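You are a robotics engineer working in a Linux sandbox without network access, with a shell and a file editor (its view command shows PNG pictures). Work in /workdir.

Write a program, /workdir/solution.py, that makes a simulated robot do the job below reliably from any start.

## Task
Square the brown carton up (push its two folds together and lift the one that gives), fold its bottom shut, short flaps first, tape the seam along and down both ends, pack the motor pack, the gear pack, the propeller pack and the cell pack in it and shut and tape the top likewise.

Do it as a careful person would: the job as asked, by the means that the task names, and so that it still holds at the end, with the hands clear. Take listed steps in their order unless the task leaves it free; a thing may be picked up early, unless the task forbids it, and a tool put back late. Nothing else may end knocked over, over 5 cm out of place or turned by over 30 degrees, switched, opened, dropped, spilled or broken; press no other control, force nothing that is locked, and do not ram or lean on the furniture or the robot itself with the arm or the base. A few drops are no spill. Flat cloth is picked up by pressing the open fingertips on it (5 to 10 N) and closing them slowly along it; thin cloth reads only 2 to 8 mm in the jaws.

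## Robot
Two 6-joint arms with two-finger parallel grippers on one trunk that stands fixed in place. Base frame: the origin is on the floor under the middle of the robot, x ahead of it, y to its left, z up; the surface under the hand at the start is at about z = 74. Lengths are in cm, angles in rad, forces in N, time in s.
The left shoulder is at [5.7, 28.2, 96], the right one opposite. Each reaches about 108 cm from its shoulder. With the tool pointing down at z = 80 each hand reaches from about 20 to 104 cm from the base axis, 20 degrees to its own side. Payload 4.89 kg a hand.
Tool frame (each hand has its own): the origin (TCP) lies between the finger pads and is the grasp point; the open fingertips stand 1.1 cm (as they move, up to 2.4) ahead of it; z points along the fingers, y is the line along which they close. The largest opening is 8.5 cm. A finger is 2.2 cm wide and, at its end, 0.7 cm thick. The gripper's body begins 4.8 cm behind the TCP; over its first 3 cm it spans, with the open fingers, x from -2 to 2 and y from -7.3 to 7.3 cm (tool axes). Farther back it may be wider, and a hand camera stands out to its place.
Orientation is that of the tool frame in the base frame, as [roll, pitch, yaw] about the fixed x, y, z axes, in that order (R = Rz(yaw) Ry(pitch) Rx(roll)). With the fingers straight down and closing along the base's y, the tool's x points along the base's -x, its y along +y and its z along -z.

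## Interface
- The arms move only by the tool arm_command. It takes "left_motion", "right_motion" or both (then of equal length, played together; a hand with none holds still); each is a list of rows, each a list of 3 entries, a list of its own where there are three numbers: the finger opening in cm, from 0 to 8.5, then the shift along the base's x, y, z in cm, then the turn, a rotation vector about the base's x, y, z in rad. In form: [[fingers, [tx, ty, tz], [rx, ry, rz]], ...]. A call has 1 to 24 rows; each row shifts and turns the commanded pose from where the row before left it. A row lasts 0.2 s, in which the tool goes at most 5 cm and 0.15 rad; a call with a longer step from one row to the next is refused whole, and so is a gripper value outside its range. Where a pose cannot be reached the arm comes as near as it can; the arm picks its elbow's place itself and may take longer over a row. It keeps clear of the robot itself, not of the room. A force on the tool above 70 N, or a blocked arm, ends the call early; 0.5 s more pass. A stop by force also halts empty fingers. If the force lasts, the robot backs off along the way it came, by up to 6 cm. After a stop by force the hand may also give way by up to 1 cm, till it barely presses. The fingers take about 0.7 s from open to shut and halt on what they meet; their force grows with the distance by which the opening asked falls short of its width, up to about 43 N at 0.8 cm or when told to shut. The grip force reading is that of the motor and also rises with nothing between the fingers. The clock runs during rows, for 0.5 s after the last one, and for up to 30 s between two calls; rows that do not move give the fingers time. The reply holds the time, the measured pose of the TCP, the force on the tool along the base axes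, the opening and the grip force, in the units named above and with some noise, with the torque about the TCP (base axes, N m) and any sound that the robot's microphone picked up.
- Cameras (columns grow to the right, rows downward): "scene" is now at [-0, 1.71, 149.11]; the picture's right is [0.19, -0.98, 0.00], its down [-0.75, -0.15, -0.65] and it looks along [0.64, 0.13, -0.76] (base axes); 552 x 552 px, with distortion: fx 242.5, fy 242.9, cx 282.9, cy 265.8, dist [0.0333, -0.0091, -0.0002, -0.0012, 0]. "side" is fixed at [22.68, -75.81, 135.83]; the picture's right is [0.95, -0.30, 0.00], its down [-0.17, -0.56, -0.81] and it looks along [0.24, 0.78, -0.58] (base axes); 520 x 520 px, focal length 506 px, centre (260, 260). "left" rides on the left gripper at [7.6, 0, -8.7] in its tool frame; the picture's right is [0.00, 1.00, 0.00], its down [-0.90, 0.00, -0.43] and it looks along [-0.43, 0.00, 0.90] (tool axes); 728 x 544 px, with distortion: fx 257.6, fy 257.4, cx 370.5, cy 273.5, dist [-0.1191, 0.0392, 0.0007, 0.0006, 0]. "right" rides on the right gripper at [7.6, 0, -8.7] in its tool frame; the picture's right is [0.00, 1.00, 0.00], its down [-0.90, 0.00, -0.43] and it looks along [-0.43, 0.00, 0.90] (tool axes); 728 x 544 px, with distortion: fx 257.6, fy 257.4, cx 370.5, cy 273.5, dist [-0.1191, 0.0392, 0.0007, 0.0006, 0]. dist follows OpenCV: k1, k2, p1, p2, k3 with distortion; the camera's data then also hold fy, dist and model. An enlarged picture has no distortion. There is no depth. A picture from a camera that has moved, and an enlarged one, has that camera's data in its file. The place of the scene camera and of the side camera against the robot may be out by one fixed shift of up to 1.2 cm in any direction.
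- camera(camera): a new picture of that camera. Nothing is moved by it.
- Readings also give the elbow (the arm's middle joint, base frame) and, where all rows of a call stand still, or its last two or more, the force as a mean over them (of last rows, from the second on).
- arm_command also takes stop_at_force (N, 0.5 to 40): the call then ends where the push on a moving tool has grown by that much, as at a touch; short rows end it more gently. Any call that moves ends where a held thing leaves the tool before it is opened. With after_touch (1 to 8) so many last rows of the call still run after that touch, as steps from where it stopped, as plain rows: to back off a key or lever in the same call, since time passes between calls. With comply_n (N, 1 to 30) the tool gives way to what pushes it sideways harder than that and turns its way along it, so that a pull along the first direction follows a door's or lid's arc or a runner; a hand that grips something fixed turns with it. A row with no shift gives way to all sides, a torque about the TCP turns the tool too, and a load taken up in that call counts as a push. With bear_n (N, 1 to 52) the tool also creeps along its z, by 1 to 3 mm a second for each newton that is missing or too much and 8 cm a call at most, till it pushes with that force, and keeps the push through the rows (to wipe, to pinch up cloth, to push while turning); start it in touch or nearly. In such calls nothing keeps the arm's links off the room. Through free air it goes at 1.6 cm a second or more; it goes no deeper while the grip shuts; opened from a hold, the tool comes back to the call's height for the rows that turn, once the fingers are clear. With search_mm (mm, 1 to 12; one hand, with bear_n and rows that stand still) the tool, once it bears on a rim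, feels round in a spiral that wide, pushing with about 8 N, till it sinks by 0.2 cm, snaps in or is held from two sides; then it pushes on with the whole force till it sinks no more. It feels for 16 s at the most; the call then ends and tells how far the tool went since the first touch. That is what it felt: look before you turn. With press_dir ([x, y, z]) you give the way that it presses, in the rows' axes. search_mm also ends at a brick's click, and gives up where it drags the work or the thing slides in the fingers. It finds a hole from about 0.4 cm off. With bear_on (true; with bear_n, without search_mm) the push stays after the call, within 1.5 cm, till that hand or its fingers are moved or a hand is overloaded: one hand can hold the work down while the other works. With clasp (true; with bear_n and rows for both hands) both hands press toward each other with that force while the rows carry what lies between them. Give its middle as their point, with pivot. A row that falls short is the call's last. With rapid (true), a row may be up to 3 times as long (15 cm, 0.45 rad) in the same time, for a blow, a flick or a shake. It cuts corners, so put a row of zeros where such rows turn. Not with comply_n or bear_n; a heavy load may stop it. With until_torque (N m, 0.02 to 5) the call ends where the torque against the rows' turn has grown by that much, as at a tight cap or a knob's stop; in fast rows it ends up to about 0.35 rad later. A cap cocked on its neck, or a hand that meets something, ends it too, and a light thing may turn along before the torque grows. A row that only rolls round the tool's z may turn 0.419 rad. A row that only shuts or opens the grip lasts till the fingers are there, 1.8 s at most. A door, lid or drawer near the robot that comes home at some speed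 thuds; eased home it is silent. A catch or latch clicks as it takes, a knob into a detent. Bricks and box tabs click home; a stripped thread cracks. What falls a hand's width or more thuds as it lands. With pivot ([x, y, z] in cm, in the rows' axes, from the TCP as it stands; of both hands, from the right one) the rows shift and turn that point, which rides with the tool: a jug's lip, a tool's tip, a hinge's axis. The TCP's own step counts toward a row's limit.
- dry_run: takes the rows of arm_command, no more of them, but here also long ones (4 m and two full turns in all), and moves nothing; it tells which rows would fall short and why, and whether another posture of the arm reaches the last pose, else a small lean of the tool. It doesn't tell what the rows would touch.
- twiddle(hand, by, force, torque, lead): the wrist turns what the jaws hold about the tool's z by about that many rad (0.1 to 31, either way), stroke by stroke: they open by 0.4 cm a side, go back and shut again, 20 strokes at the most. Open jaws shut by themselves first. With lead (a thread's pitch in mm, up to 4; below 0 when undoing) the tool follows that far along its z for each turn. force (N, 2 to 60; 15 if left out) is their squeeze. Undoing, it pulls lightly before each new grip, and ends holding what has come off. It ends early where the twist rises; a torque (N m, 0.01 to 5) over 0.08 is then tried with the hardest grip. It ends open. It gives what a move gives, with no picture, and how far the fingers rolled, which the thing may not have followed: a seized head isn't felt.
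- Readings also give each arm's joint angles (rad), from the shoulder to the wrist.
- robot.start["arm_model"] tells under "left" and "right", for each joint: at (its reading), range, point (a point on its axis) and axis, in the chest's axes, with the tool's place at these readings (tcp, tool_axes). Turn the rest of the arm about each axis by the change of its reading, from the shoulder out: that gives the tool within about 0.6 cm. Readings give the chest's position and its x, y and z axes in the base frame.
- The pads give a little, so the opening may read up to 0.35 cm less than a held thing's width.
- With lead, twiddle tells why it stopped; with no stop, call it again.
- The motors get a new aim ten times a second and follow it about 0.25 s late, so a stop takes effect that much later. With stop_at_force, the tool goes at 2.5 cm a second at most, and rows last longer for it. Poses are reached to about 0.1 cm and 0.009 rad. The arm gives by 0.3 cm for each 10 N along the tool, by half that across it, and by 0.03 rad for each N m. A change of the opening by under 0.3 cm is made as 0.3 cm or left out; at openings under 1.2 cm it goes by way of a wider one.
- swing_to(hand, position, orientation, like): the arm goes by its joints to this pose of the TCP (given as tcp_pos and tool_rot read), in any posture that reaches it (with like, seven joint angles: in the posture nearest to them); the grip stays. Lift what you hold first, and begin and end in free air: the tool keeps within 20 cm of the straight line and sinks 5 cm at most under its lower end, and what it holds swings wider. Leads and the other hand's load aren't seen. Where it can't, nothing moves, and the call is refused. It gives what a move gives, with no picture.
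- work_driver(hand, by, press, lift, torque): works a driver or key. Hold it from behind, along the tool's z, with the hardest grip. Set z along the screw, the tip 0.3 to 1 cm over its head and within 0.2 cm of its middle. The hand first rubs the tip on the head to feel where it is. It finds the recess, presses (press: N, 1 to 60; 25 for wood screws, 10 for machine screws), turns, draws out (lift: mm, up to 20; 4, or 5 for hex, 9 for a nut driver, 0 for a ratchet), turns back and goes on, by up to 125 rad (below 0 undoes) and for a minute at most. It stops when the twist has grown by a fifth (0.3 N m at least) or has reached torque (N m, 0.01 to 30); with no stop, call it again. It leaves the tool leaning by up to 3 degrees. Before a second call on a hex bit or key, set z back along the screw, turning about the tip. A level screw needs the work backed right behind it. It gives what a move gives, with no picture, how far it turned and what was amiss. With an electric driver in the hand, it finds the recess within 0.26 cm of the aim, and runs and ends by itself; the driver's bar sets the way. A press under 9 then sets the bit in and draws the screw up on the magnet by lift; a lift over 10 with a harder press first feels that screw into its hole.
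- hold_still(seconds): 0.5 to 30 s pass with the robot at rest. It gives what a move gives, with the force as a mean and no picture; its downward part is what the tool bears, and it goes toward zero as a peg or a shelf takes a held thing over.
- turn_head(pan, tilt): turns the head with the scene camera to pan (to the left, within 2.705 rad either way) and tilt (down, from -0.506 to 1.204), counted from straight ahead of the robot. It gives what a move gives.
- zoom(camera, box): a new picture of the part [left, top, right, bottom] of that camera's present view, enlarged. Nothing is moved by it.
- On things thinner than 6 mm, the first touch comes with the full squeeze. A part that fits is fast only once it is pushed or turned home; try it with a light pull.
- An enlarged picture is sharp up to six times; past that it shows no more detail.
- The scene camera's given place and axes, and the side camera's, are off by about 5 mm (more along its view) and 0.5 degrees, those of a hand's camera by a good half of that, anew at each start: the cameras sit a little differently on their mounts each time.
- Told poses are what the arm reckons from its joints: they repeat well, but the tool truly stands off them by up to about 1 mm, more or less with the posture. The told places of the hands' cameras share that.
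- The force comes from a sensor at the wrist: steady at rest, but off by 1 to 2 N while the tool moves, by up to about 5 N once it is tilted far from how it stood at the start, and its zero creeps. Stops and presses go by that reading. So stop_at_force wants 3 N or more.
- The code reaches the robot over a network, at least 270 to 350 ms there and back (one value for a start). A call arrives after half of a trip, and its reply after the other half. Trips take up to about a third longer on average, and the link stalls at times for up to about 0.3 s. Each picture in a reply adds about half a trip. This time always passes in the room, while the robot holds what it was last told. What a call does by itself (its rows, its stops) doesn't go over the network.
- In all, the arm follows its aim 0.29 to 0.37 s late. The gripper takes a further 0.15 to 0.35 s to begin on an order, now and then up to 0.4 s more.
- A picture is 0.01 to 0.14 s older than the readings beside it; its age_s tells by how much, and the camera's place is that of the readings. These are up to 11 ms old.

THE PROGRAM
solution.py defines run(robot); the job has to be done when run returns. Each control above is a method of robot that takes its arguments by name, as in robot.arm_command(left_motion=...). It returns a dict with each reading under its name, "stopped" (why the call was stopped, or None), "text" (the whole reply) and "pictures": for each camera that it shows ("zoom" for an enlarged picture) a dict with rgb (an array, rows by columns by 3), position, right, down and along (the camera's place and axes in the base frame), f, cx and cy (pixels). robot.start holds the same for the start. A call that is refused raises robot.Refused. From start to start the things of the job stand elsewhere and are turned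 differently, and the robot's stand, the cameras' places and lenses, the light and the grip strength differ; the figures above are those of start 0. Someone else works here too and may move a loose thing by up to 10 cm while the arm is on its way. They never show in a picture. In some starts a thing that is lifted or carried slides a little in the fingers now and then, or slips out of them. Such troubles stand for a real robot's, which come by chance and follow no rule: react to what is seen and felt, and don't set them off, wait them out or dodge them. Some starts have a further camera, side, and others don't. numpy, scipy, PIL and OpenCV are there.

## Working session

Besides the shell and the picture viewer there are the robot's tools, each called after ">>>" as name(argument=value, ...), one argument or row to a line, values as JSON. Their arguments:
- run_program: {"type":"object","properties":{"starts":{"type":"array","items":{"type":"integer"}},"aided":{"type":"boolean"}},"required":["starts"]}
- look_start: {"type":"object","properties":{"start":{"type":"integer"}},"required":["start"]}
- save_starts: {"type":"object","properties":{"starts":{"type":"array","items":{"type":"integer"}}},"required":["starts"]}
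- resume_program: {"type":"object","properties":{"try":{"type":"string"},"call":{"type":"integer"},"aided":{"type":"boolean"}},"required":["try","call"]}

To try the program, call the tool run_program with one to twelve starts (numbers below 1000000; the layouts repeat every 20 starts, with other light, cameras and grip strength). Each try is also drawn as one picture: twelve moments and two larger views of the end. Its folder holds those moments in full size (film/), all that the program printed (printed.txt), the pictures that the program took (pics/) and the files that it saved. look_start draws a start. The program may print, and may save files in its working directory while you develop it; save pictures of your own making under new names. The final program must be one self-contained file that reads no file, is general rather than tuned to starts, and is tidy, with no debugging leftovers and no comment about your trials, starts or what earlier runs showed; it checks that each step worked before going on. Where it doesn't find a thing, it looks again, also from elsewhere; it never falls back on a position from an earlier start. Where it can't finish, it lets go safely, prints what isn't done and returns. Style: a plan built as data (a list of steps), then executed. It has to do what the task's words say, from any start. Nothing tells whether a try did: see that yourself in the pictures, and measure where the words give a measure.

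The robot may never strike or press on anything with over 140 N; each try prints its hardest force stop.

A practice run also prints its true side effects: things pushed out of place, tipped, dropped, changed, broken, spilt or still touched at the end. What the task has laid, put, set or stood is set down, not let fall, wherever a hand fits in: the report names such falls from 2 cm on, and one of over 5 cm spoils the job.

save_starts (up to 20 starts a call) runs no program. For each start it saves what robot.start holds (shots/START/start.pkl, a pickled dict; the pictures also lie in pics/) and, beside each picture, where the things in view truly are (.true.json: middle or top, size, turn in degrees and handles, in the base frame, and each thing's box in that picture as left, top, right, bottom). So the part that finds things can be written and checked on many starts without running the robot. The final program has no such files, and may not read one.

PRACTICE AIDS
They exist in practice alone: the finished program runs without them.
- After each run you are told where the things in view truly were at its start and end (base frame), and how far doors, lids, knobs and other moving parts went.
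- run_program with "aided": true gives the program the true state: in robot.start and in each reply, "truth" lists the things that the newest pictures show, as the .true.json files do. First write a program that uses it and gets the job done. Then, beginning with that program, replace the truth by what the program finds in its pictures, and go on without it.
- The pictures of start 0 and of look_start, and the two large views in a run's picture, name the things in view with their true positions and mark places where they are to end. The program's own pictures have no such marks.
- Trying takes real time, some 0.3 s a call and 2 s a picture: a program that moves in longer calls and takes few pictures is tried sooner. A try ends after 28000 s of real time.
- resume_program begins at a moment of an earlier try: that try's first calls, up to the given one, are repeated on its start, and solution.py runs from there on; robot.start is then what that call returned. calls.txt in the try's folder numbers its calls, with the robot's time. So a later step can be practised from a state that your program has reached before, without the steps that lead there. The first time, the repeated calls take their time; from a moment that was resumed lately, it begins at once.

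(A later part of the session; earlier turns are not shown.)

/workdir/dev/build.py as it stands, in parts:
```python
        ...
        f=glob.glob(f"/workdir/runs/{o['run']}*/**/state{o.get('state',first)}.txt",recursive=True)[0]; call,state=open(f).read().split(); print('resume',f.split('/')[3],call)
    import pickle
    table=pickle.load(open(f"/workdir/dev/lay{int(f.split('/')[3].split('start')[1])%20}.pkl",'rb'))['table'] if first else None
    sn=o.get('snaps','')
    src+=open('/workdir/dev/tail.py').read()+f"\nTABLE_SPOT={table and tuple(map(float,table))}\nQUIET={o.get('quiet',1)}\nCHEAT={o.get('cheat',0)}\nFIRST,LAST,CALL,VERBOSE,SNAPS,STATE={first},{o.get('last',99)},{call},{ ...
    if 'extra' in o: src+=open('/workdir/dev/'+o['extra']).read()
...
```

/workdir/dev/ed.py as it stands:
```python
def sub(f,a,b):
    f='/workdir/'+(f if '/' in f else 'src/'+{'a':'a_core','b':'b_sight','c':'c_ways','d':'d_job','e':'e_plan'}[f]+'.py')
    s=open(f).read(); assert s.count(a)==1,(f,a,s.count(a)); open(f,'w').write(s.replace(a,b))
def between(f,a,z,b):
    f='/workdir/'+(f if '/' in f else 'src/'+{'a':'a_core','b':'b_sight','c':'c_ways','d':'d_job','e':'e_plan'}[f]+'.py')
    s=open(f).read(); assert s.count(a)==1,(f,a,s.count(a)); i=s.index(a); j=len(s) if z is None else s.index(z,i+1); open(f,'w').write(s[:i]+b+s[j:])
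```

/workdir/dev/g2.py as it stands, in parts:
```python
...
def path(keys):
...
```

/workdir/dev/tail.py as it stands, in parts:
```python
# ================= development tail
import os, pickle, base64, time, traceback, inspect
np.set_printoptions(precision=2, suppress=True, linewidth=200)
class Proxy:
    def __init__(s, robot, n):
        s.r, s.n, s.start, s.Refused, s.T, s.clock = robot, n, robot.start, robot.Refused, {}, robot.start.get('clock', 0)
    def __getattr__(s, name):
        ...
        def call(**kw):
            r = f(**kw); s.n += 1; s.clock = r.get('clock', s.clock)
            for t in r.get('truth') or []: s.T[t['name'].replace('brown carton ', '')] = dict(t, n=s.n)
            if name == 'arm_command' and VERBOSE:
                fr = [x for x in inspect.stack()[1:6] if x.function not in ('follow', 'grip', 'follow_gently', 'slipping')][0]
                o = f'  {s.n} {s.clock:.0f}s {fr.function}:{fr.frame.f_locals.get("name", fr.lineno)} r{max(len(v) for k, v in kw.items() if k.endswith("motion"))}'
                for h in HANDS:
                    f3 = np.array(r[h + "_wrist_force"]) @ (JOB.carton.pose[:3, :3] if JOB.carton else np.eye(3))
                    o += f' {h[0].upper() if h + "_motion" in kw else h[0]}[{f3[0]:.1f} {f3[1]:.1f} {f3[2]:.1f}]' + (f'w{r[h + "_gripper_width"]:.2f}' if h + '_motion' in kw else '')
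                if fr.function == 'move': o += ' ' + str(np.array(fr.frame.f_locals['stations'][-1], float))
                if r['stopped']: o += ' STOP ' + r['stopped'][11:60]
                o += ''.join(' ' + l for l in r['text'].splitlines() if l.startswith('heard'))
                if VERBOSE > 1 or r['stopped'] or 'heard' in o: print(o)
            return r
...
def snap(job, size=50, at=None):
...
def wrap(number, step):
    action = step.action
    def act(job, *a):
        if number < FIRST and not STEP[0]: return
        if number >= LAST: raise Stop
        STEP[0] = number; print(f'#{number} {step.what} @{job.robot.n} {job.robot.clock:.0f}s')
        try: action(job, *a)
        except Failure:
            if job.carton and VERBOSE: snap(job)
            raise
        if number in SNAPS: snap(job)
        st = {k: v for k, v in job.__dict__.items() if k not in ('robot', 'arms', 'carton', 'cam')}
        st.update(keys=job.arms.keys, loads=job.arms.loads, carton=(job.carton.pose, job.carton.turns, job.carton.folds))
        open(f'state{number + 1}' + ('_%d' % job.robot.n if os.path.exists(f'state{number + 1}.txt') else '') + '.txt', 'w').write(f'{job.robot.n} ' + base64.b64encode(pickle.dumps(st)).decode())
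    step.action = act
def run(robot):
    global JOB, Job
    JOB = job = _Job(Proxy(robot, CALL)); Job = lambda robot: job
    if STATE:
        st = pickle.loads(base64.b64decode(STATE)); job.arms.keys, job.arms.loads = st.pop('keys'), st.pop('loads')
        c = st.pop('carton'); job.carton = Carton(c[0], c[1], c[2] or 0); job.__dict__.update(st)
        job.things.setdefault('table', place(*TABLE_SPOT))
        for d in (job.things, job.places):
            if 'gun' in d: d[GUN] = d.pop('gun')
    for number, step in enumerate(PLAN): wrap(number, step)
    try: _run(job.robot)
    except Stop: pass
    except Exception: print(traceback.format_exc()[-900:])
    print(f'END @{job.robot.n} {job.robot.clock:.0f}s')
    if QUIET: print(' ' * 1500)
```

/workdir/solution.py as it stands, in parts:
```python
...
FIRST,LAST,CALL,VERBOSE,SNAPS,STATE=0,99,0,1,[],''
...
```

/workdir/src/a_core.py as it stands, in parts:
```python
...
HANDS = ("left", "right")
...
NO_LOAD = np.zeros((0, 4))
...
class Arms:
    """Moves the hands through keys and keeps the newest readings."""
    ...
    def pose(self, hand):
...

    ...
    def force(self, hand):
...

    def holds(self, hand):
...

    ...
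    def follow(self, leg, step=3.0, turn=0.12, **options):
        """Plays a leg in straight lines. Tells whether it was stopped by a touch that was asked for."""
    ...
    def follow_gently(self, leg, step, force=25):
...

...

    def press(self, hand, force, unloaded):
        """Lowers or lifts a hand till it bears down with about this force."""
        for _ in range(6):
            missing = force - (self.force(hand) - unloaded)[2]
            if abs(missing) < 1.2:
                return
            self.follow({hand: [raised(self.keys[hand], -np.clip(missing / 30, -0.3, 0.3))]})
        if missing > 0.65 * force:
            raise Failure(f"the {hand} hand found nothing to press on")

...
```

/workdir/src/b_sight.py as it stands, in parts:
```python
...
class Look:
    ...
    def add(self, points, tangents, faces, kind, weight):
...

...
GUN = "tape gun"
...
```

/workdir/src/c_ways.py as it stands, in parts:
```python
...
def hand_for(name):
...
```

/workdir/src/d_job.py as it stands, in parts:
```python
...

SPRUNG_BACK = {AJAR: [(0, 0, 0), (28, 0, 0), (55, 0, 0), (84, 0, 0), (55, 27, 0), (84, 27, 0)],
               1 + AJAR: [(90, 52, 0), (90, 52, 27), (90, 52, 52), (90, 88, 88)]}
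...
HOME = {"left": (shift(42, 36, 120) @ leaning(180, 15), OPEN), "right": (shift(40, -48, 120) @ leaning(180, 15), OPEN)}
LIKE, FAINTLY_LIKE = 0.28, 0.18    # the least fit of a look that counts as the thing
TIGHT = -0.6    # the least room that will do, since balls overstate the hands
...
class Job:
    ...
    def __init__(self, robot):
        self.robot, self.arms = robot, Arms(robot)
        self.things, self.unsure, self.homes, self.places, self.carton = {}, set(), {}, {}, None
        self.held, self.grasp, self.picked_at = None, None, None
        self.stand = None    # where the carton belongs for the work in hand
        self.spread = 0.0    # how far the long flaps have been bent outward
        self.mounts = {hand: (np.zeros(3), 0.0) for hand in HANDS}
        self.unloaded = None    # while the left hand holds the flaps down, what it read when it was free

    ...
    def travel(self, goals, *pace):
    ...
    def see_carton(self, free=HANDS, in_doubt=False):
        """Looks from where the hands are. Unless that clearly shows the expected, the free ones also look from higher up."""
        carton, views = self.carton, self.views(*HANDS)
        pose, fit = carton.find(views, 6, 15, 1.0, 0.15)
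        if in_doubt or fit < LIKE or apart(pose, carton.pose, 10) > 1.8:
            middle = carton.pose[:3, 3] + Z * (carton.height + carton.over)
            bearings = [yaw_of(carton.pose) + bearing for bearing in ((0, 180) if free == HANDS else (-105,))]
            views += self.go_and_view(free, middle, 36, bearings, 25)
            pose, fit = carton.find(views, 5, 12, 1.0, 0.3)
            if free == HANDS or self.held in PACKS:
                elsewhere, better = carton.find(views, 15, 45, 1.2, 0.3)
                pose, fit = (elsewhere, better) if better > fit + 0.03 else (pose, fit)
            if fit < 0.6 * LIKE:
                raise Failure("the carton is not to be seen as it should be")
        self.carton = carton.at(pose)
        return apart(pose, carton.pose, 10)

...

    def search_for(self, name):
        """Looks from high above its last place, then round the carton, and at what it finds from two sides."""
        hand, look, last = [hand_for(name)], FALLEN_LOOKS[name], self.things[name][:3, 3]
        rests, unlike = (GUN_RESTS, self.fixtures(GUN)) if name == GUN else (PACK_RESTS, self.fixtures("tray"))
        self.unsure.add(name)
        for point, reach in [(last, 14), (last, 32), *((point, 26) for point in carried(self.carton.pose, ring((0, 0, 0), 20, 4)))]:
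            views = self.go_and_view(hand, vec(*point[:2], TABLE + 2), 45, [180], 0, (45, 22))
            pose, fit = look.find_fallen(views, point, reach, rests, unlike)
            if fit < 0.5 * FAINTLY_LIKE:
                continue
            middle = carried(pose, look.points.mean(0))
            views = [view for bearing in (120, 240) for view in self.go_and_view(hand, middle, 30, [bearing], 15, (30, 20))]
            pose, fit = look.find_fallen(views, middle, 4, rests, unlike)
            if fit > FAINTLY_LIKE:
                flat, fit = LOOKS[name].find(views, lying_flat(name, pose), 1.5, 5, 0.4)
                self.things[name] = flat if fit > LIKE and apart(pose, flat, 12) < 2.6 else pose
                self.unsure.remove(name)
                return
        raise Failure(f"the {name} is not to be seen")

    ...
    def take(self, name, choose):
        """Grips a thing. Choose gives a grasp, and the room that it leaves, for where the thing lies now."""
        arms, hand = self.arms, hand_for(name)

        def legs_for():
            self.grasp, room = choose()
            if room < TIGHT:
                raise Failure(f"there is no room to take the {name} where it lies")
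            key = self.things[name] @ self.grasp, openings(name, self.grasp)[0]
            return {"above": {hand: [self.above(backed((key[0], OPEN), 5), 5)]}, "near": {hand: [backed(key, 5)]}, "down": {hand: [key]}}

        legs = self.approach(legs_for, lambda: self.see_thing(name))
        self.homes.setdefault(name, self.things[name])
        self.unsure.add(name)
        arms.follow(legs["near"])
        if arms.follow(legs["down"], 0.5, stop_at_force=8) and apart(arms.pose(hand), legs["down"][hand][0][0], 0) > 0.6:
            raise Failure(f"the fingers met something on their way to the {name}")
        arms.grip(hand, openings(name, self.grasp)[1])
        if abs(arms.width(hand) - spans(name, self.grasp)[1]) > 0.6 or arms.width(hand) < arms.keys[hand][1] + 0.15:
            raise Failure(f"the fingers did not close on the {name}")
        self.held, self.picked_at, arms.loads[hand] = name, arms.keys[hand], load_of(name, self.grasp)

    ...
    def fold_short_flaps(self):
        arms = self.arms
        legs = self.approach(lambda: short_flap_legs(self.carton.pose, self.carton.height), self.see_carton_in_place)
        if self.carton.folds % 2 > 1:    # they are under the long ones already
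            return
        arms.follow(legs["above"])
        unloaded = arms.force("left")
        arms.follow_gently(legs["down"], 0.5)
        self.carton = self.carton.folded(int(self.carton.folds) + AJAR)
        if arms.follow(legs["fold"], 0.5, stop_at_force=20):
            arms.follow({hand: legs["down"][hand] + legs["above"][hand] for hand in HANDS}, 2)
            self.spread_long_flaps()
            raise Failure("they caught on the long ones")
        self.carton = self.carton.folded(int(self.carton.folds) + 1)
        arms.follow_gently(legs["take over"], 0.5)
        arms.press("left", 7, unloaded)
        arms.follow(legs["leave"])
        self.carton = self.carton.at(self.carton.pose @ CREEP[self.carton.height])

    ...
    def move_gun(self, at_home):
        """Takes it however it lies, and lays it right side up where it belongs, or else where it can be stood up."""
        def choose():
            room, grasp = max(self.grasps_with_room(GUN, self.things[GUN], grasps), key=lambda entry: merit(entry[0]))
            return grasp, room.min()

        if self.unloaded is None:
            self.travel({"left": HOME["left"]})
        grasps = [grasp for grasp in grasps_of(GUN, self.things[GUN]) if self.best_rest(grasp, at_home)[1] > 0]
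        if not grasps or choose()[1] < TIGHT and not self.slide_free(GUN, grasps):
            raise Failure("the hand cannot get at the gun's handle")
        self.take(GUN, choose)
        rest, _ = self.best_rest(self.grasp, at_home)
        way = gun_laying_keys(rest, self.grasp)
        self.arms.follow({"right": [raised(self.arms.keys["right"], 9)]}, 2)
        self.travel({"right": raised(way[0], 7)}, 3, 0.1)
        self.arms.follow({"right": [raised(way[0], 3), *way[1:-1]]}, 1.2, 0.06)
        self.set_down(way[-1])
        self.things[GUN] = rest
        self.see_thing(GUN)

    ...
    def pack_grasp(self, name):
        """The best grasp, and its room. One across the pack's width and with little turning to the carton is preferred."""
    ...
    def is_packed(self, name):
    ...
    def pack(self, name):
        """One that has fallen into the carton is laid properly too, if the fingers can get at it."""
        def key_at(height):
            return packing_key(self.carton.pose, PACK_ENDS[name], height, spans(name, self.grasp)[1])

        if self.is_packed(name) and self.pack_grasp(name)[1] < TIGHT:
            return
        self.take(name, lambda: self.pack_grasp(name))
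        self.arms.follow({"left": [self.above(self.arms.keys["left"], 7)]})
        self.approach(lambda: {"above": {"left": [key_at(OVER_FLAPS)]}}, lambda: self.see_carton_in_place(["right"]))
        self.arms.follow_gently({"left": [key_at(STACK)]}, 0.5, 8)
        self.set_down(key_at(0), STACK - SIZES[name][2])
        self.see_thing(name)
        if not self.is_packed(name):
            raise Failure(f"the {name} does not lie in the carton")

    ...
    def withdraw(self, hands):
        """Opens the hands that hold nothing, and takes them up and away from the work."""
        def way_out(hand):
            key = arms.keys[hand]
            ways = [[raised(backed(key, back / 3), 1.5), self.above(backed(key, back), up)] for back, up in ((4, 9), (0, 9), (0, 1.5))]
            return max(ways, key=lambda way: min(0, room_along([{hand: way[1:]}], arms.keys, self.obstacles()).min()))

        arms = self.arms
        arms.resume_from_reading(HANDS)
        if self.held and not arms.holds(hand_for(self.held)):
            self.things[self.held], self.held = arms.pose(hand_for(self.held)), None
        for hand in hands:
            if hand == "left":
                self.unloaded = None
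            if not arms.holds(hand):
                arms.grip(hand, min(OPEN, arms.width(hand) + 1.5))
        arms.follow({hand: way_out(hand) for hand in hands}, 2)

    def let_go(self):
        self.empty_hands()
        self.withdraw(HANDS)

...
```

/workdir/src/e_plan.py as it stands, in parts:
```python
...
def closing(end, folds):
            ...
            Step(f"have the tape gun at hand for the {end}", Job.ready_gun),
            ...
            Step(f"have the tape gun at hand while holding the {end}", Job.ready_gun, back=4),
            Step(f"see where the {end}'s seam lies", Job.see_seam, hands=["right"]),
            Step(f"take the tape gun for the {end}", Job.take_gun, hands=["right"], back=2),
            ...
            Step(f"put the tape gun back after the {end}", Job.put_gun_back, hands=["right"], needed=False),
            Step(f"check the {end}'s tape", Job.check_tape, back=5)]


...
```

```bash
cd /workdir && grep -v "heard: rip" runs/077_start106/printed.txt | sed -n '/^#13/,/^#8/p' | cut -c1-140 | head -24; echo ...; grep -v "heard: rip" runs/077_start106/printed.txt | sed -n '/^#24/,$p' | grep -v "^#2[2358]\|^#29\|^#3[12]" | sed 's/bbf=90//;s/fbf=90//;s/[lr]bf=90//g;s/[blr]w=[0-9]*//g' | cut -c1-140 | head -75
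```

```text
#13 tape the bottom @86 230s
  89 SLIP in travel hand at [ 63.06 -65.94 103.91]
  91 snap F[ 0.03  8.   12.1 ] B[-0.35 -7.47 12.1 ] L[10.52  0.4  12.1 ] R[-10.78   0.05  12.1 ] dyaw 0.9 bbf=90 btf=7 bw=93 fbf=90 lbf=90 l
Could not tape the bottom: what the right hand held has slipped out.
#10 have the tape gun at hand while holding the bottom @93 241s
  95 fallen tape gun views 1 reach 14 [44.6 -49.2 77.8] up [0.4 -0.9 -0.1] fit 0.41
  100 fallen tape gun views 2 reach 4 [44.6 -48.9 77.1] up [0.4 -0.9 0.0] fit 0.38
  100 search_for tape gun [46.9 -47.2 -61.5] fit 0.03
  search taping_grasp [ 24.  -1. -34.] room -3.4 at 2
  102 see_thing tape gun [44.8 -49.1 -57.7] fit 0.27 err [0.1 -0.2 0.0] -1 tilt 90/90
  107 snap F[ 0.03  8.   12.1 ] B[-0.35 -7.47 12.1 ] L[10.52  0.4  12.1 ] R[-10.85  -0.01  12.1 ] dyaw 0.9 bbf=90 bw=93 fbf=90 lbf=90 lw=87 
Could not have the tape gun at hand while holding the bottom: the fingers did not close on the tape gun.
#6 have the carton in its place for the bottom @110 299s
#7 have the tape gun at hand for the bottom @110 299s
  113 fallen tape gun views 1 reach 14 [45.3 -48.7 77.4] up [0.4 -0.9 -0.0] fit 0.41 err [-0.1 -0.2 0.1] 1 tilt 93/90
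  118 fallen tape gun views 2 reach 4 [45.4 -48.4 77.2] up [0.4 -0.9 -0.0] fit 0.37 err [-0.1 -0.0 0.0] -1 tilt 90/90
  118 search_for tape gun [47.6 -46.5 -56.8] fit 0.02 err [1.5 1.8 -2.0] 3 tilt 0/90
  search taping_grasp [  8.  -4. -45.] room -5.5 at 4
  122 see_thing tape gun [45.8 -49.0 -60.7] fit 0.26 err [0.3 -0.6 0.0] -1 tilt 90/90
  129 snap F[-0.16 10.15 12.1 ] B[ 1.18 -5.21 12.1 ] R[-10.13   1.48  12.1 ] dyaw 4.9 bbf=52 bw=90 fbf=52 lbf=87 rbf=87 rw=90
Could not have the tape gun at hand for the bottom: the fingers did not close on the tape gun.
#7 have the tape gun at hand for the bottom @132 378s
  134 fallen tape gun views 1 reach 14 [46.2 -48.2 77.4] up [0.4 -0.9 -0.0] fit 0.40 err [0.1 -0.2 0.1] 1 tilt 93/90
  139 fallen tape gun views 2 reach 4 [46.2 -48.4 78.3] up [0.3 -0.9 -0.2] fit 0.26 err [-0.3 -0.9 0.5] -0 tilt 102/90
...
#24 pack the gear pack @337 933s
  339 see_thing gear pack [56.5 9.8 -81.1] fit 0.53 err [-0.0 -0.2 0.0] 1 tilt 0/0
  345 958s travel:443 r20 L[-1.1 -0.2 -0.4]w6.13 r[-0.7 -1.5 -0.1] heard: thud
  347 SLIP in travel hand at [ 50.76 -29.27  96.75]
  348 snap F[-0.21 -7.73  4.7 ] B[-0.21  7.6   4.7 ] L[10.51 -0.16  4.7 ] R[-10.87   0.11   4.7 ] dyaw -0.2      
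Could not pack the gear pack: what the left hand held has slipped out.
  355 fallen gear pack views 1 reach 14 [51.5 -30.5 75.7] up [-0.0 0.1 1.0] fit 0.41 err [0.2 -0.2 -0.3] 1 tilt 6/0
  361 fallen gear pack views 2 reach 4 [51.1 -30.5 75.7] up [-0.0 0.1 1.0] fit 0.52 err [-0.2 -0.2 -0.3] -0 tilt 6/0
  361 search_for gear pack [51.2 -30.7 55.3] fit 0.50 err [-0.1 -0.4 -0.7] 0 tilt 0/0
  search drag [-0.  1. 70.  8.] room 0.3 at 5
  366 1031s drag:1570 r16 L[-0.8 -0.9 0.2]w0.00 r[0.3 -1.4 0.4] STOP row 7 (left hand): the force on the tool changed 
  374 fallen gear pack views 1 reach 14 [51.4 -29.2 75.7] up [-0.1 0.1 1.0] fit 0.43 err [0.2 -0.2 -0.3] 1 tilt 5/0
  380 fallen gear pack views 2 reach 4 [51.1 -29.2 76.0] up [-0.0 -0.0 1.0] fit 0.53 err [-0.1 -0.2 -0.0] 1 tilt 2/0
  380 search_for gear pack [51.1 -29.3 54.7] fit 0.47 err [-0.1 -0.3 -0.7] 1 tilt 0/0
#24 pack the gear pack @380 1071s
  384 see_thing gear pack [51.1 -29.5 55.2] fit 0.52 err [-0.1 -0.5 -0.7] 1 tilt 0/0
  386 1095s take:gear pack r5 L[0.1 0.8 4.3]w6.55 r[-1.1 -1.9 0.6] STOP row 5 (left hand): the force on the tool passed i
  387 snap F[ 0.51 -7.03  4.7 ] B[0.59 8.23 5.5 ] L[11.22  0.68  4.7 ] R[-10.15   0.81   5.1 ] dyaw -1.2  btf=-3   ftf=4    
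Could not pack the gear pack: a move was stopped in row 5 (left hand): the force on the tool passed its limit at 74 N (the readings are from
  394 fallen gear pack views 1 reach 14 [52.0 -30.7 75.7] up [0.0 -0.1 1.0] fit 0.42 err [0.2 -0.2 -0.3] 1 tilt 5/0
  401 fallen gear pack views 2 reach 4 [51.8 -30.7 75.9] up [-0.1 -0.0 1.0] fit 0.52 err [-0.0 -0.2 -0.1] -0 tilt 4/0
  401 search_for gear pack [51.7 -30.8 59.9] fit 0.47 err [-0.1 -0.3 -0.7] -0 tilt 0/0
  search drag [-1.  1. 75.  5.] room 0.0 at 5
  405 1164s drag:1570 r16 L[-0.5 -0.5 0.7]w0.00 r[-0.2 -2.1 0.4] STOP row 6 (left hand): the force on the tool changed 
  412 fallen gear pack views 1 reach 14 [51.5 -29.9 75.5] up [-0.0 -0.1 1.0] fit 0.46 err [0.2 -0.3 -0.5] 1 tilt 5/0
  419 fallen gear pack views 2 reach 4 [51.2 -29.8 75.8] up [0.1 -0.0 1.0] fit 0.53 err [-0.1 -0.2 -0.2] 1 tilt 6/0
  419 search_for gear pack [51.2 -29.9 -120.4] fit 0.47 err [-0.1 -0.3 -0.7] 1 tilt 0/0
#24 pack the gear pack @419 1203s
  423 see_thing gear pack [51.2 -30.1 -120.0] fit 0.52 err [-0.1 -0.5 -0.7] 1 tilt 0/0
  425 1226s take:gear pack r5 L[-0.8 1.2 4.7]w6.69 r[-0.5 -2.0 -0.2] STOP row 5 (left hand): the force on the tool passed i
  426 snap F[ 0.75 -7.36  4.7 ] B[-0.52  7.86  6.1 ] L[10.73  1.49  4.7 ] R[-10.53  -0.57   5.4 ] dyaw 3.8  btf=-7   ftf=10    
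Could not pack the gear pack: a move was stopped in row 5 (left hand): the force on the tool passed its limit at 75 N (the readings are from
  433 fallen gear pack views 1 reach 14 [52.9 -32.2 75.7] up [-0.0 -0.1 1.0] fit 0.44 err [0.2 -0.2 -0.3] 0 tilt 6/0
  438 fallen gear pack views 2 reach 4 [52.7 -32.1 76.2] up [-0.0 -0.0 1.0] fit 0.52 err [-0.0 -0.1 0.2] 0 tilt 1/0
  438 search_for gear pack [52.6 -32.4 68.2] fit 0.42 err [-0.1 -0.4 -0.7] 0 tilt 0/0
  search drag [-2.  2. 74. 15.] room -0.7 at 2
#24 pack the gear pack @438 1263s
#26 have the propeller pack at hand @438 1263s
#27 pack the propeller pack @440 1275s
  443 see_thing propeller pack [67.0 -0.7 -81.6] fit 0.50 err [-0.1 -0.1 0.0] 0 tilt 0/0
  451 carton 3,2 moved [3.3 0.8 13.7] fit 0.35 err [4.3 1.1 1.0]  btf=-7  ftf=8    
  453 carton 3,2 moved [-0.3 -0.2 11.8] fit 0.19 err [0.5 0.9 -1.0]  btf=-7   ftf=8    
  453 carton 3,2 moved [-0.3 -0.3 11.8] fit 0.19 err [0.5 0.9 -0.9]  btf=-7   ftf=8    
  456 carton 3,2 moved [0.2 0.1 1.4] fit 0.22 err [0.7 1.0 0.4]  btf=-7   ftf=8   
  458 carton 3,2 moved [-0.1 -0.3 -0.7] fit 0.20 err [0.4 0.6 -1.7]  btf=-7   ftf=8   
  458 carton 3,2 moved [-0.1 -0.3 -0.8] fit 0.20 err [0.5 0.6 -1.8]  btf=-7   ftf=8   
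  461 1330s set_down:propeller pack r24 L[-0.8 0.0 0.3]w5.40 r[-1.1 -1.9 0.9] STOP row 14 (left hand): the force on the tool changed
  464 see_thing propeller pack [57.2 -23.3 -128.5] fit 0.48 err [-0.1 -0.1 0.1] -1 tilt 0/0
#30 pack the cell pack @466 1340s
  468 see_thing cell pack [58.2 -2.1 -81.1] fit 0.46 err [-0.0 -0.2 0.0] 1 tilt 0/0
  474 1361s travel:443 r12 L[0.8 0.9 -2.0]w6.24 r[-1.5 -2.0 0.5] heard: thud
  476 SLIP in travel hand at [ 61.39 -10.94 114.48]
  477 snap F[-0.15 -8.36  4.7 ] B[-0.72  7.07  4.7 ] L[10.2  -0.33  4.7 ] dyaw 1.7  btf=-7   ftf=8  
Could not pack the cell pack: what the left hand held has slipped out.
  483 fallen cell pack views 1 reach 14 [62.1 -11.5 76.3] up [-0.2 -0.0 1.0] fit 0.49 err [-0.1 -0.2 -0.0] -1 tilt 13/14
  488 fallen cell pack views 2 reach 4 [62.1 -11.4 76.4] up [-0.2 -0.0 1.0] fit 0.47 err [-0.1 -0.1 0.1] -1 tilt 14/14
  488 search_for cell pack [62.0 -11.9 -69.4] fit 0.29 err [-0.2 -0.6 -0.7] 3 tilt 0/14
#30 pack the cell pack @488 1399s
  492 see_thing cell pack [62.1 -11.5 -73.0] fit 0.50 err [-0.1 -0.2 0.1] -1 tilt 14/14
  495 1424s take:cell pack r10 L[-1.4 0.6 3.5]w7.84 r[-0.8 -2.5 1.0] STOP row 3 (left hand): the force on the tool changed 
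  496 snap F[-0.15 -8.36  4.7 ] B[-0.72  7.07  4.7 ] L[10.2  -0.33  4.7 ] dyaw 1.7  btf=-7   ftf=8   
Could not pack the cell pack: the fingers met something on their way to the cell pack.
  503 fallen cell pack views 1 reach 14 [62.1 -11.5 76.3] up [0.2 -0.0 1.0] fit 0.48 err [-0.1 -0.2 -0.0] -0 tilt 13/14
  508 fallen cell pack views 2 reach 4 [62.0 -11.4 76.4] up [-0.2 -0.0 1.0] fit 0.46 err [-0.2 -0.1 0.1] -1 tilt 14/14
  508 search_for cell pack [62.0 -11.8 -69.3] fit 0.28 err [-0.2 -0.5 -0.7] 3 tilt 0/14
#30 pack the cell pack @508 1463s
  512 see_thing cell pack [62.0 -11.5 -73.5] fit 0.50 err [-0.2 -0.2 0.1] -1 tilt 14/14
  515 1488s take:cell pack r10 L[-1.3 0.1 0.2]w7.84 r[-1.0 -2.6 0.5] STOP row 3 (left hand): the force on the tool changed 
  516 snap F[-0.15 -8.36  4.7 ] B[-0.79  7.01  4.7 ] L[10.2  -0.33  4.7 ] dyaw 1.7  btf=-7   ftf=8   
Could not pack the cell pack: the fingers met something on their way to the cell pack.
  523 fallen cell pack views 1 reach 14 [62.1 -11.4 76.3] up [-0.2 0.0 1.0] fit 0.48 err [-0.1 -0.1 0.0] 1 tilt 13/14
  528 fallen cell pack views 2 reach 4 [62.0 -11.3 76.4] up [-0.3 -0.0 1.0] fit 0.46 err [-0.2 -0.0 0.1] -1 tilt 15/14
  528 search_for cell pack [62.0 -11.9 -68.7] fit 0.28 err [-0.2 -0.6 -0.7] 3 tilt 0/14
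#30 pack the cell pack @528 1528s
  532 see_thing cell pack [62.1 -11.5 -73.8] fit 0.51 err [-0.1 -0.2 0.1] -2 tilt 15/14
```

```bash
cd /workdir && python3 - <<'E'
import glob,re
tot=0;starts=set()
for f in sorted(glob.glob('runs/*/printed.txt')):
    if f[5:8]<'050': continue
    L=open(f).read().splitlines(); step=''; t0=0
    if L and any(l.startswith('#0') for l in L) and any(l.startswith('#13') or l.startswith('#10') for l in L): tot+=1
    for i,l in enumerate(L):
        if l.startswith('#'): step=l
        if 'slipped out' in l and not any('SLIP' in x for x in L[max(0,i-4):i]):
            prev=[x for x in L[max(0,i-4):i] if 'left the tool' in x]
            print(f[5:17],step[:46],step[step.rfind('@'):],'|',prev[-1].split('l[')[0].split('L[')[0] if prev else '', re.findall(r'row \d+',prev[-1]) if prev else '')
print(tot)
E
```

```text
050_start8/p #9 put the tape gun back @121 268s @121 268s |   122 271s travel:405 r11  ['row 11']
054_start4/p #18 pack the gear pack @216 460s @216 460s |   224 484s travel:411 r22  ['row 19']
054_start9/p #24 tape the top @340 730s @340 730s |   341 734s travel:411 r24  ['row 13']
058_start0/p #27 put the tape gun back after the top @375 8 @375 842s |   376 846s travel:414 r10  ['row 10']
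058_start13/ #18 pack the motor pack @184 430s @184 430s |   190 444s pack:motor pack r2  ['row 2']
058_start7/p #27 put the tape gun back after the top @396 8 @396 877s |   399 885s lay_gun_down:1464 r19  ['row 10']
061_start53/   |  
074_start50/ #31 have the tape gun at hand while holding th @429 1060s |   431 1069s slipping:2243 r4  ['row 4']
074_start68/ #10 have the tape gun at hand while holding th @90 225s |   122 331s slipping:2243 r5  ['row 5']
074_start68/ #13 tape the bottom @207 611s @207 611s |   208 615s slipping:2243 r24  ['row 12']
074_start68/ #12 take the tape gun for the bottom @256 767s @256 767s |   264 789s slipping:2243 r17  ['row 16']
074_start85/ #35 put the tape gun back after the top @469 1 @469 1113s |   472 1121s slipping:2243 r24  ['row 5']
074_start85/ #35 put the tape gun back after the top @475 1 @475 1126s |   494 1190s slipping:2243 r24  ['row 11']
077_start100 #14 put the tape gun back after the bottom @20 @207 529s |   224 583s travel:443 r24  ['row 9']
53
```

```bash
cd /workdir && ls runs/077_start100 | grep -v "^see\|^state" ; sed -n 170,184p runs/077_start100/calls.txt | cut -c1-260; sed -n 103,108p runs/077_start106/calls.txt | cut -c1-260
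```

```text
calls.txt
film
film.png
pics
printed.txt
solution.py
170 403.6 s camera
171 405.8 s arm_command
172 407.2 s arm_command
173 410.1 s arm_command
174 411.9 s arm_command
175 415.0 s arm_command
176 421.1 s arm_command
177 426.9 s arm_command
178 432.7 s arm_command
179 437.2 s arm_command
180 442.3 s arm_command
181 443.6 s arm_command
182 444.0 s zoom
183 446.1 s arm_command
184 452.2 s arm_command
103 284.4 s arm_command
104 285.8 s arm_command
105 288.8 s arm_command
106 291.2 s arm_command
107 291.5 s zoom
108 294.3 s arm_command
```

```bash
cd /workdir && cat > /tmp/e.py <<'E'
exec(open('/workdir/dev/ed.py').read())
sub('a','''    def press(self, hand, force, unloaded):
        """Lowers or lifts a hand till it bears down with about this force."""''','''    def press(self, hand, force, unloaded, least=2.5):
        """Lowers or lifts a hand till it bears down with about this force, or with the least on what gives way."""''')
sub('a','if missing > 0.65 * force:','if force - missing < least:')
sub('d','arms.press("left", 7, unloaded)','arms.press("left", 7, unloaded, 0.8)')
sub('d','[(0, 0, 0), (28, 0, 0), (55, 0, 0), (84, 0, 0), (55, 27, 0), (84, 27, 0)],','''[(0, 0, 0), (0, -6, -6), (0, -6, 6), (0, 6, -6), (28, 0, 0), (55, 0, 0), (84, 0, 0), (55, 27, 0),
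                      (84, 27, 0)],''')
sub('d','if fit < 0.6 * LIKE:','if fit < 0.45 * LIKE:')
sub('d','''        self.unsure.add(name)
        for point, reach in''','''        self.unsure.add(name)
        self.clear_way_for(name)
        for point, reach in''')
sub('d','''    def search_for(self, name):''','''    def clear_way_for(self, name):
        if name == GUN and self.unloaded is None:
            self.travel({"left": HOME["left"]})

    def search_for(self, name):''')
sub('d','''        if self.unloaded is None:
            self.travel({"left": HOME["left"]})
        grasps =''','''        self.clear_way_for(GUN)
        grasps =''')
sub('d','''        arms.follow(legs["near"])
        if arms.follow(legs["down"], 0.5, stop''','''        arms.follow_gently(legs["near"], 0.5, 8)
        if arms.follow(legs["down"], 0.5, stop''')
sub('d','''        if self.is_packed(name) and self.pack_grasp(name)[1] < TIGHT:
            return
''','''        if self.is_packed(name):
            self.fallen_in.append(name)
            if self.pack_grasp(name)[1] < TIGHT or self.fallen_in.count(name) > 2:
                return
''')
sub('d','''        self.spread = 0.0 ''','''        self.fallen_in = []    # packs that were found lying in the carton, once for each time
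        self.spread = 0.0 ''')
sub('d','''        if self.held and not arms.holds(hand_for(self.held)):
            self.things[self.held], self.held = arms.pose(hand_for(self.held)), None
''','''        lost = self.held and not arms.holds(hand_for(self.held))
        if lost:
            self.things[self.held], self.held = arms.pose(hand_for(self.held)), None
''')
sub('d','''        arms.follow({hand: way_out(hand) for hand in hands}, 2)
''','''        arms.follow({hand: way_out(hand) for hand in hands}, 2)
        if lost and self.unloaded is None:    # in its fall it may have pushed the carton
            with suppress(Failure):
                self.see_carton(in_doubt=True)
''')
sub('e','Job.see_seam, hands=["right"]),','Job.see_seam, back=5),')
sub('e','Job.check_tape, back=5)','Job.check_tape, back=9)')
# dev: keep recent lines, save the state at each attempt, resume after a loss
sub('dev/tail.py',"                if VERBOSE > 1 or r['stopped'] or 'heard' in o: print(o)","""                if VERBOSE > 1 or r['stopped'] or ('heard' in o and not o.endswith('heard: rip')): print(o)
                s.last = (getattr(s, 'r_last', [])[-2:] + [o]); s.r_last = s.last; s.reply = r""")
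sub('dev/tail.py',"s.r, s.n, s.start, s.Refused, s.T, s.clock = robot,","s.r_last, s.reply = [], None; s.r, s.n, s.start, s.Refused, s.T, s.clock = robot,")
between('dev/tail.py',"        try: action(job, *a)","    step.action = act","""        st = {k: v for k, v in job.__dict__.items() if k not in ('robot', 'arms', 'carton', 'cam')}
        if job.carton:
            st.update(keys=job.arms.keys, loads=job.arms.loads, carton=(job.carton.pose, job.carton.turns, job.carton.folds))
            open(f'state{number}' + ('_%d' % job.robot.n if os.path.exists(f'state{number}.txt') else '') + '.txt', 'w').write(f'{job.robot.n} ' + base64.b64encode(pickle.dumps(st)).decode())
        try: action(job, *a)
        except Failure as e:
            if not isinstance(e, Slip) and job.robot.reply:
                print('  LAST' + '\\n  LAST'.join(job.robot.r_last)); print('  LAST ' + ' '.join(f'{x.name}:{x.lineno}' for x in traceback.extract_tb(e.__traceback__)[1:]))
                if 'short of' in str(e): print('  LAST ' + ' | '.join(l[:150] for l in job.robot.reply['text'].splitlines() if not re.match(r'(left|right)_(?!joint)|chest|head|clock', l)))
            if job.carton and VERBOSE: snap(job)
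            raise
        if number in SNAPS: snap(job)
""")
sub('dev/tail.py','import os, pickle','import re, os, pickle')
sub('dev/tail.py',"        job.things.setdefault('table'","""        if LOST:
            job.arms.keys = Arms(robot).keys; job.arms.loads = {h: NO_LOAD for h in HANDS}; job.held = None
            job.things[LOST] = job.arms.pose(hand_for(LOST)); job.unsure.add(LOST); job.homes.setdefault(LOST, job.things[LOST])
            if job.unloaded is None: job.see_carton(in_doubt=True)
        job.things.setdefault('table'""")
sub('dev/build.py',"    import pickle\n","    call=o.get('call',call)\n    import pickle\n")
sub('dev/build.py','\\nQUIET=','\\nLOST={o.get(\'lost\',\'\').replace(\'_\',\' \')!r}\\nQUIET=')
E
python3 /tmp/e.py; python3 dev/build.py dev run=077_start100 first=14 last=16 call=159 lost=tape_gun v=1
```

```text
resume 077_start100 152
```

>>> resume_program(
  try="077_start100",
  call=159,
  aided=true,
)

```text
start 100: the program ran to its end; ended at 800 s after 135 calls; force stops 0; side effects: none; picture: runs/078_start100/film.png
truly, at the start (base frame, cm): brown carton middle [42.0, -12.7, 74.2], turned -119.0 degrees; motor pack middle [53.4, 13.5, 75.9], turned 118.0 degrees; brown carton inside top [38.5, -10.8, 81.8], turned -119.0 degrees; gear pack middle [61.4, 17.7, 75.7], turned 118.0 degrees; propeller pack middle [47.8, 24.1, 75.6], turned 118.0 degrees; cell pack middle [55.8, 28.3, 76.0], turned 118.0 degrees; brown carton left top flap middle [50.4, -13.9, 74.8], turned to 0.0 degrees (shut 90.0, open 0.0); brown carton front top flap middle [49.3, -16.7, 74.2], turned to 0.0 degrees (shut 90.0, open 0.0); packing tray middle [54.6, 20.9, 74.7], turned 28.0 degrees; brown carton back top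 flap middle [42.1, -29.9, 75.1], turned to 0.0 degrees (shut 90.0, open 0.0); brown carton left wall middle [43.4, -10.1, 74.8], turned to 2.0 degrees (shut 90.0, open 0.0); carton leaflet middle [76.3, -17.8, 87.3], turned -92.0 degrees; brown carton right top flap middle [40.3, -32.3, 74.4], turned to -0.0 degrees (shut 90.0, open 0.0); brown carton back wall middle [34.7, -25.8, 75.1], turned to 178.0 degrees (shut 90.0, open 0.0); brown carton right wall middle [33.3, -28.4, 74.4], turned to 2.0 degrees (shut 90.0, open 0.0); brown carton left bottom flap middle [36.5, -6.2, 74.8], turned to 0.0 degrees (shut 90.0, open 0.0)
truly, at the end (base frame, cm): brown carton middle [43.4, -3.6, 86.1], turned -100.0 degrees; motor pack middle [53.4, 13.5, 75.9], turned 118.0 degrees; brown carton inside top [51.0, -4.9, 90.1], turned -100.0 degrees; gear pack middle [61.4, 17.7, 75.7], turned 118.0 degrees; propeller pack middle [47.8, 24.2, 75.6], turned 118.0 degrees; cell pack middle [55.8, 28.3, 76.0], turned 118.0 degrees; brown carton right bottom flap middle [49.9, -12.0, 90.3], turned to 90.1 degrees (shut 90.0, open 0.0); brown carton left bottom flap middle [51.9, 1.6, 90.3], turned to 90.1 degrees (shut 90.0, open 0.0); brown carton right wall middle [49.1, -15.7, 86.1], turned to 87.5 degrees (shut 90.0, open 0.0); brown carton left wall middle [52.8, 5.3, 86.1], turned to 87.5 degrees (shut 90.0, open 0.0); brown carton back bottom flap middle [54.7, -6.2, 90.7], turned to 90.4 degrees (shut 90.0, open 0.0); brown carton front bottom flap middle [47.2, -4.2, 90.7], turned to 90.3 degrees (shut 90.0, open 0.0); brown carton back wall middle [58.4, -6.8, 86.1], turned to 92.5 degrees (shut 90.0, open 0.0); brown carton right top flap middle [49.1, -15.7, 78.2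], turned to -0.1 degrees (shut 90.0, open 0.0); brown carton left top flap middle [52.7, 5.2, 78.2], turned to 1.6 degrees (shut 90.0, open 0.0); packing tray middle [54.6, 21.0, 74.7], turned 28.0 degrees
truly, parts that move: brown carton left top flap turns from 90 (shut) to 0 (open) degrees: 0 at the start, 0 to 1.6 on the way, 1.6 at the end; brown carton front top flap turns from 90 (shut) to 0 (open) degrees: 0 at the start, 0 to 2.4 on the way, 1.2 at the end; brown carton back top flap turns from 90 (shut) to 0 (open) degrees: 0 at the start, -0.2 to 9.2 on the way, 1.1 at the end; brown carton left wall turns from 90 (shut) to 0 (open) degrees: 2 at the start, 2 to 135 on the way, 87.5 at the end; brown carton right top flap turns from 90 (shut) to 0 (open) degrees: -0 at the start, -0.1 to -0 on the way, -0.1 at the end; brown carton back wall turns from 90 (shut) to 0 (open) degrees: 178 at the start, 45 to 178 on the way, 92.5 at the end; brown carton right wall turns from 90 (shut) to 0 (open) degrees: 2 at the start, 2 to 135 on the way, 87.5 at the end; brown carton left bottom flap turns from 90 (shut) to 0 (open) degrees: 0 at the start, 0 to 92.7 on the way, 90.1 at the end
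d): the force on the tool changed
  267 see_thing tape gun [50.2 -51.5 -18.5] fit 0.15 err [-0.3 0.3 0.0] -11 tilt 0/0
  271 fallen tape gun views 1 reach 14 [50.4 -54.0 74.5] up [0.0 -0.2 1.0] fit 0.23 err [-0.0 -0.2 0.5] -2 tilt 10/0
  276 fallen tape gun views 2 reach 4 [50.6 -53.9 74.0] up [0.0 0.0 1.0] fit 0.26 err [0.1 -0.1 0.0] 1 tilt 0/0
  276 search_for tape gun [50.6 -53.9 -6.4] fit 0.35 err [0.1 -0.1 0.0] 1 tilt 0/0
  279 see_thing tape gun [50.2 -53.7 -7.2] fit 0.32 err [-0.2 0.0 0.0] -0 tilt 0/0
  287 784s set_down:tape gun r13 l[0.9 0.3 0.7] R[0.4 0.8 -2.7]w2.20 STOP row 9 (right hand): the force on the tool changed
  290 see_thing tape gun [34.8 -49.3 -9.3] fit 0.30 err [-0.1 0.1 0.0] 1 tilt 0/0
#15 check the bottom's tape @290 787s
  292 carton 1,2 moved [0.3 0.7 -2.5] fit 0.37 err [-0.1 -0.1 -0.2] bbf=90 bw=92 fbf=90 lbf=90 lw=88 rbf=90 rw=88
  294 carton 1,2 moved [0.4 0.7 -2.5] fit 0.40 err [0.0 -0.2 -0.2] bbf=90 bw=92 fbf=90 lbf=90 lw=88 rbf=90 rw=88
END @294 799s
```

```bash
cd /workdir && cut -c1-420 runs/078_start100/printed.txt | head -24
```

```text
  161 carton 1,2 moved [7.8 -1.2 20.4] fit 0.15 err [-2.4 0.0 -0.8] bbf=90 bw=92 fbf=90 lbf=90 lw=88 rbf=90 rw=88
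  165 carton 1,2 moved [7.6 -1.4 19.7] fit 0.11 err [-2.7 -0.0 -1.5] bbf=90 bw=92 fbf=90 lbf=90 lw=88 rbf=90 rw=88
  165 carton 1,2 moved [10.0 -0.5 20.5] fit 0.37 err [-0.1 -0.1 -0.7] bbf=90 bw=92 fbf=90 lbf=90 lw=88 rbf=90 rw=88
#14 put the tape gun back after the bottom @165 369s
  166 see_thing tape gun [38.2 -40.5 -147.5] fit 0.01
  170 fallen tape gun views 1 reach 14 [60.3 -24.9 87.2] up [-0.3 -0.3 -0.9] fit 0.26 err [0.6 0.1 4.3] 4 tilt 155/176
  175 fallen tape gun views 2 reach 4 [62.2 -24.9 79.2] up [0.1 0.0 -1.0] fit 0.31 err [0.1 -0.2 0.3] -2 tilt 176/176
  175 search_for tape gun [61.8 -25.4 -125.0] fit -0.08 err [3.2 -3.1 0.2] 3 tilt 0/176
  178 see_thing tape gun [61.9 -24.7 -128.7] fit 0.21 err [-0.1 -0.1 0.3] -1 tilt 176/176
  LAST  187 459s travel:443 r14 l[1.0 0.3 0.5] R[1.3 -5.7 3.2]w2.20
  LAST  188 464s move_gun:1883 r24 l[0.7 0.2 0.9] R[1.7 -2.8 5.9]w2.20
  LAST  189 465s move_gun:1883 r6 l[0.9 0.3 0.5] R[0.7 -1.6 5.2]w2.20
  LAST put_gun_back:1938 move_gun:1883 follow:383
  LAST left_joint angles: [-0.258, -0.511, 0.0, 1.88, 1.62, 1.503, -0.255] | right_joint angles: [-1.487, 0.463, 0.0, 2.295, 1.131, 0.482, 3.046] | right hand out of reach, approached as far as the arm can: row 2 (row 2: joint 6 at its end (1 is at the shoulder); short by 0.8 cm and 0.087 rad) | right joints allow a turn about the tool's z of: [0.0, -6.109]
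  191 snap F[ 0.38  7.84 12.1 ] dyaw 0.7 
Could not put the tape gun back after the bottom: the right hand fell short of its way.
#14 put the tape gun back after the bottom @192 468s
  197 495s set_down:tape gun r24 l[0.7 0.2 0.6] R[0.5 -0.1 1.3]w2.20 STOP row 23 (right hand): the force on the tool change
  200 see_thing tape gun [61.9 -25.0 -129.2] fit 0.22 err [-0.1 -0.2 0.3] -1 tilt 175/176
  203 see_thing tape gun [61.8 -25.0 -129.1] fit 0.22 err [-0.2 -0.2 0.3] -1 tilt 175/176
  LAST  212 541s travel:443 r14 l[0.4 0.7 0.6] R[1.2 -5.9 3.4]w2.20
  LAST  213 546s move_gun:1883 r24 l[0.7 0.7 0.4] R[1.5 -2.5 2.8]w2.20
  LAST  214 548s move_gun:1883 r6 l[0.5 0.3 0.4] R[0.6 -1.6 5.6]w2.20
  LAST put_gun_back:1938 move_gun:1883 follow:383
```

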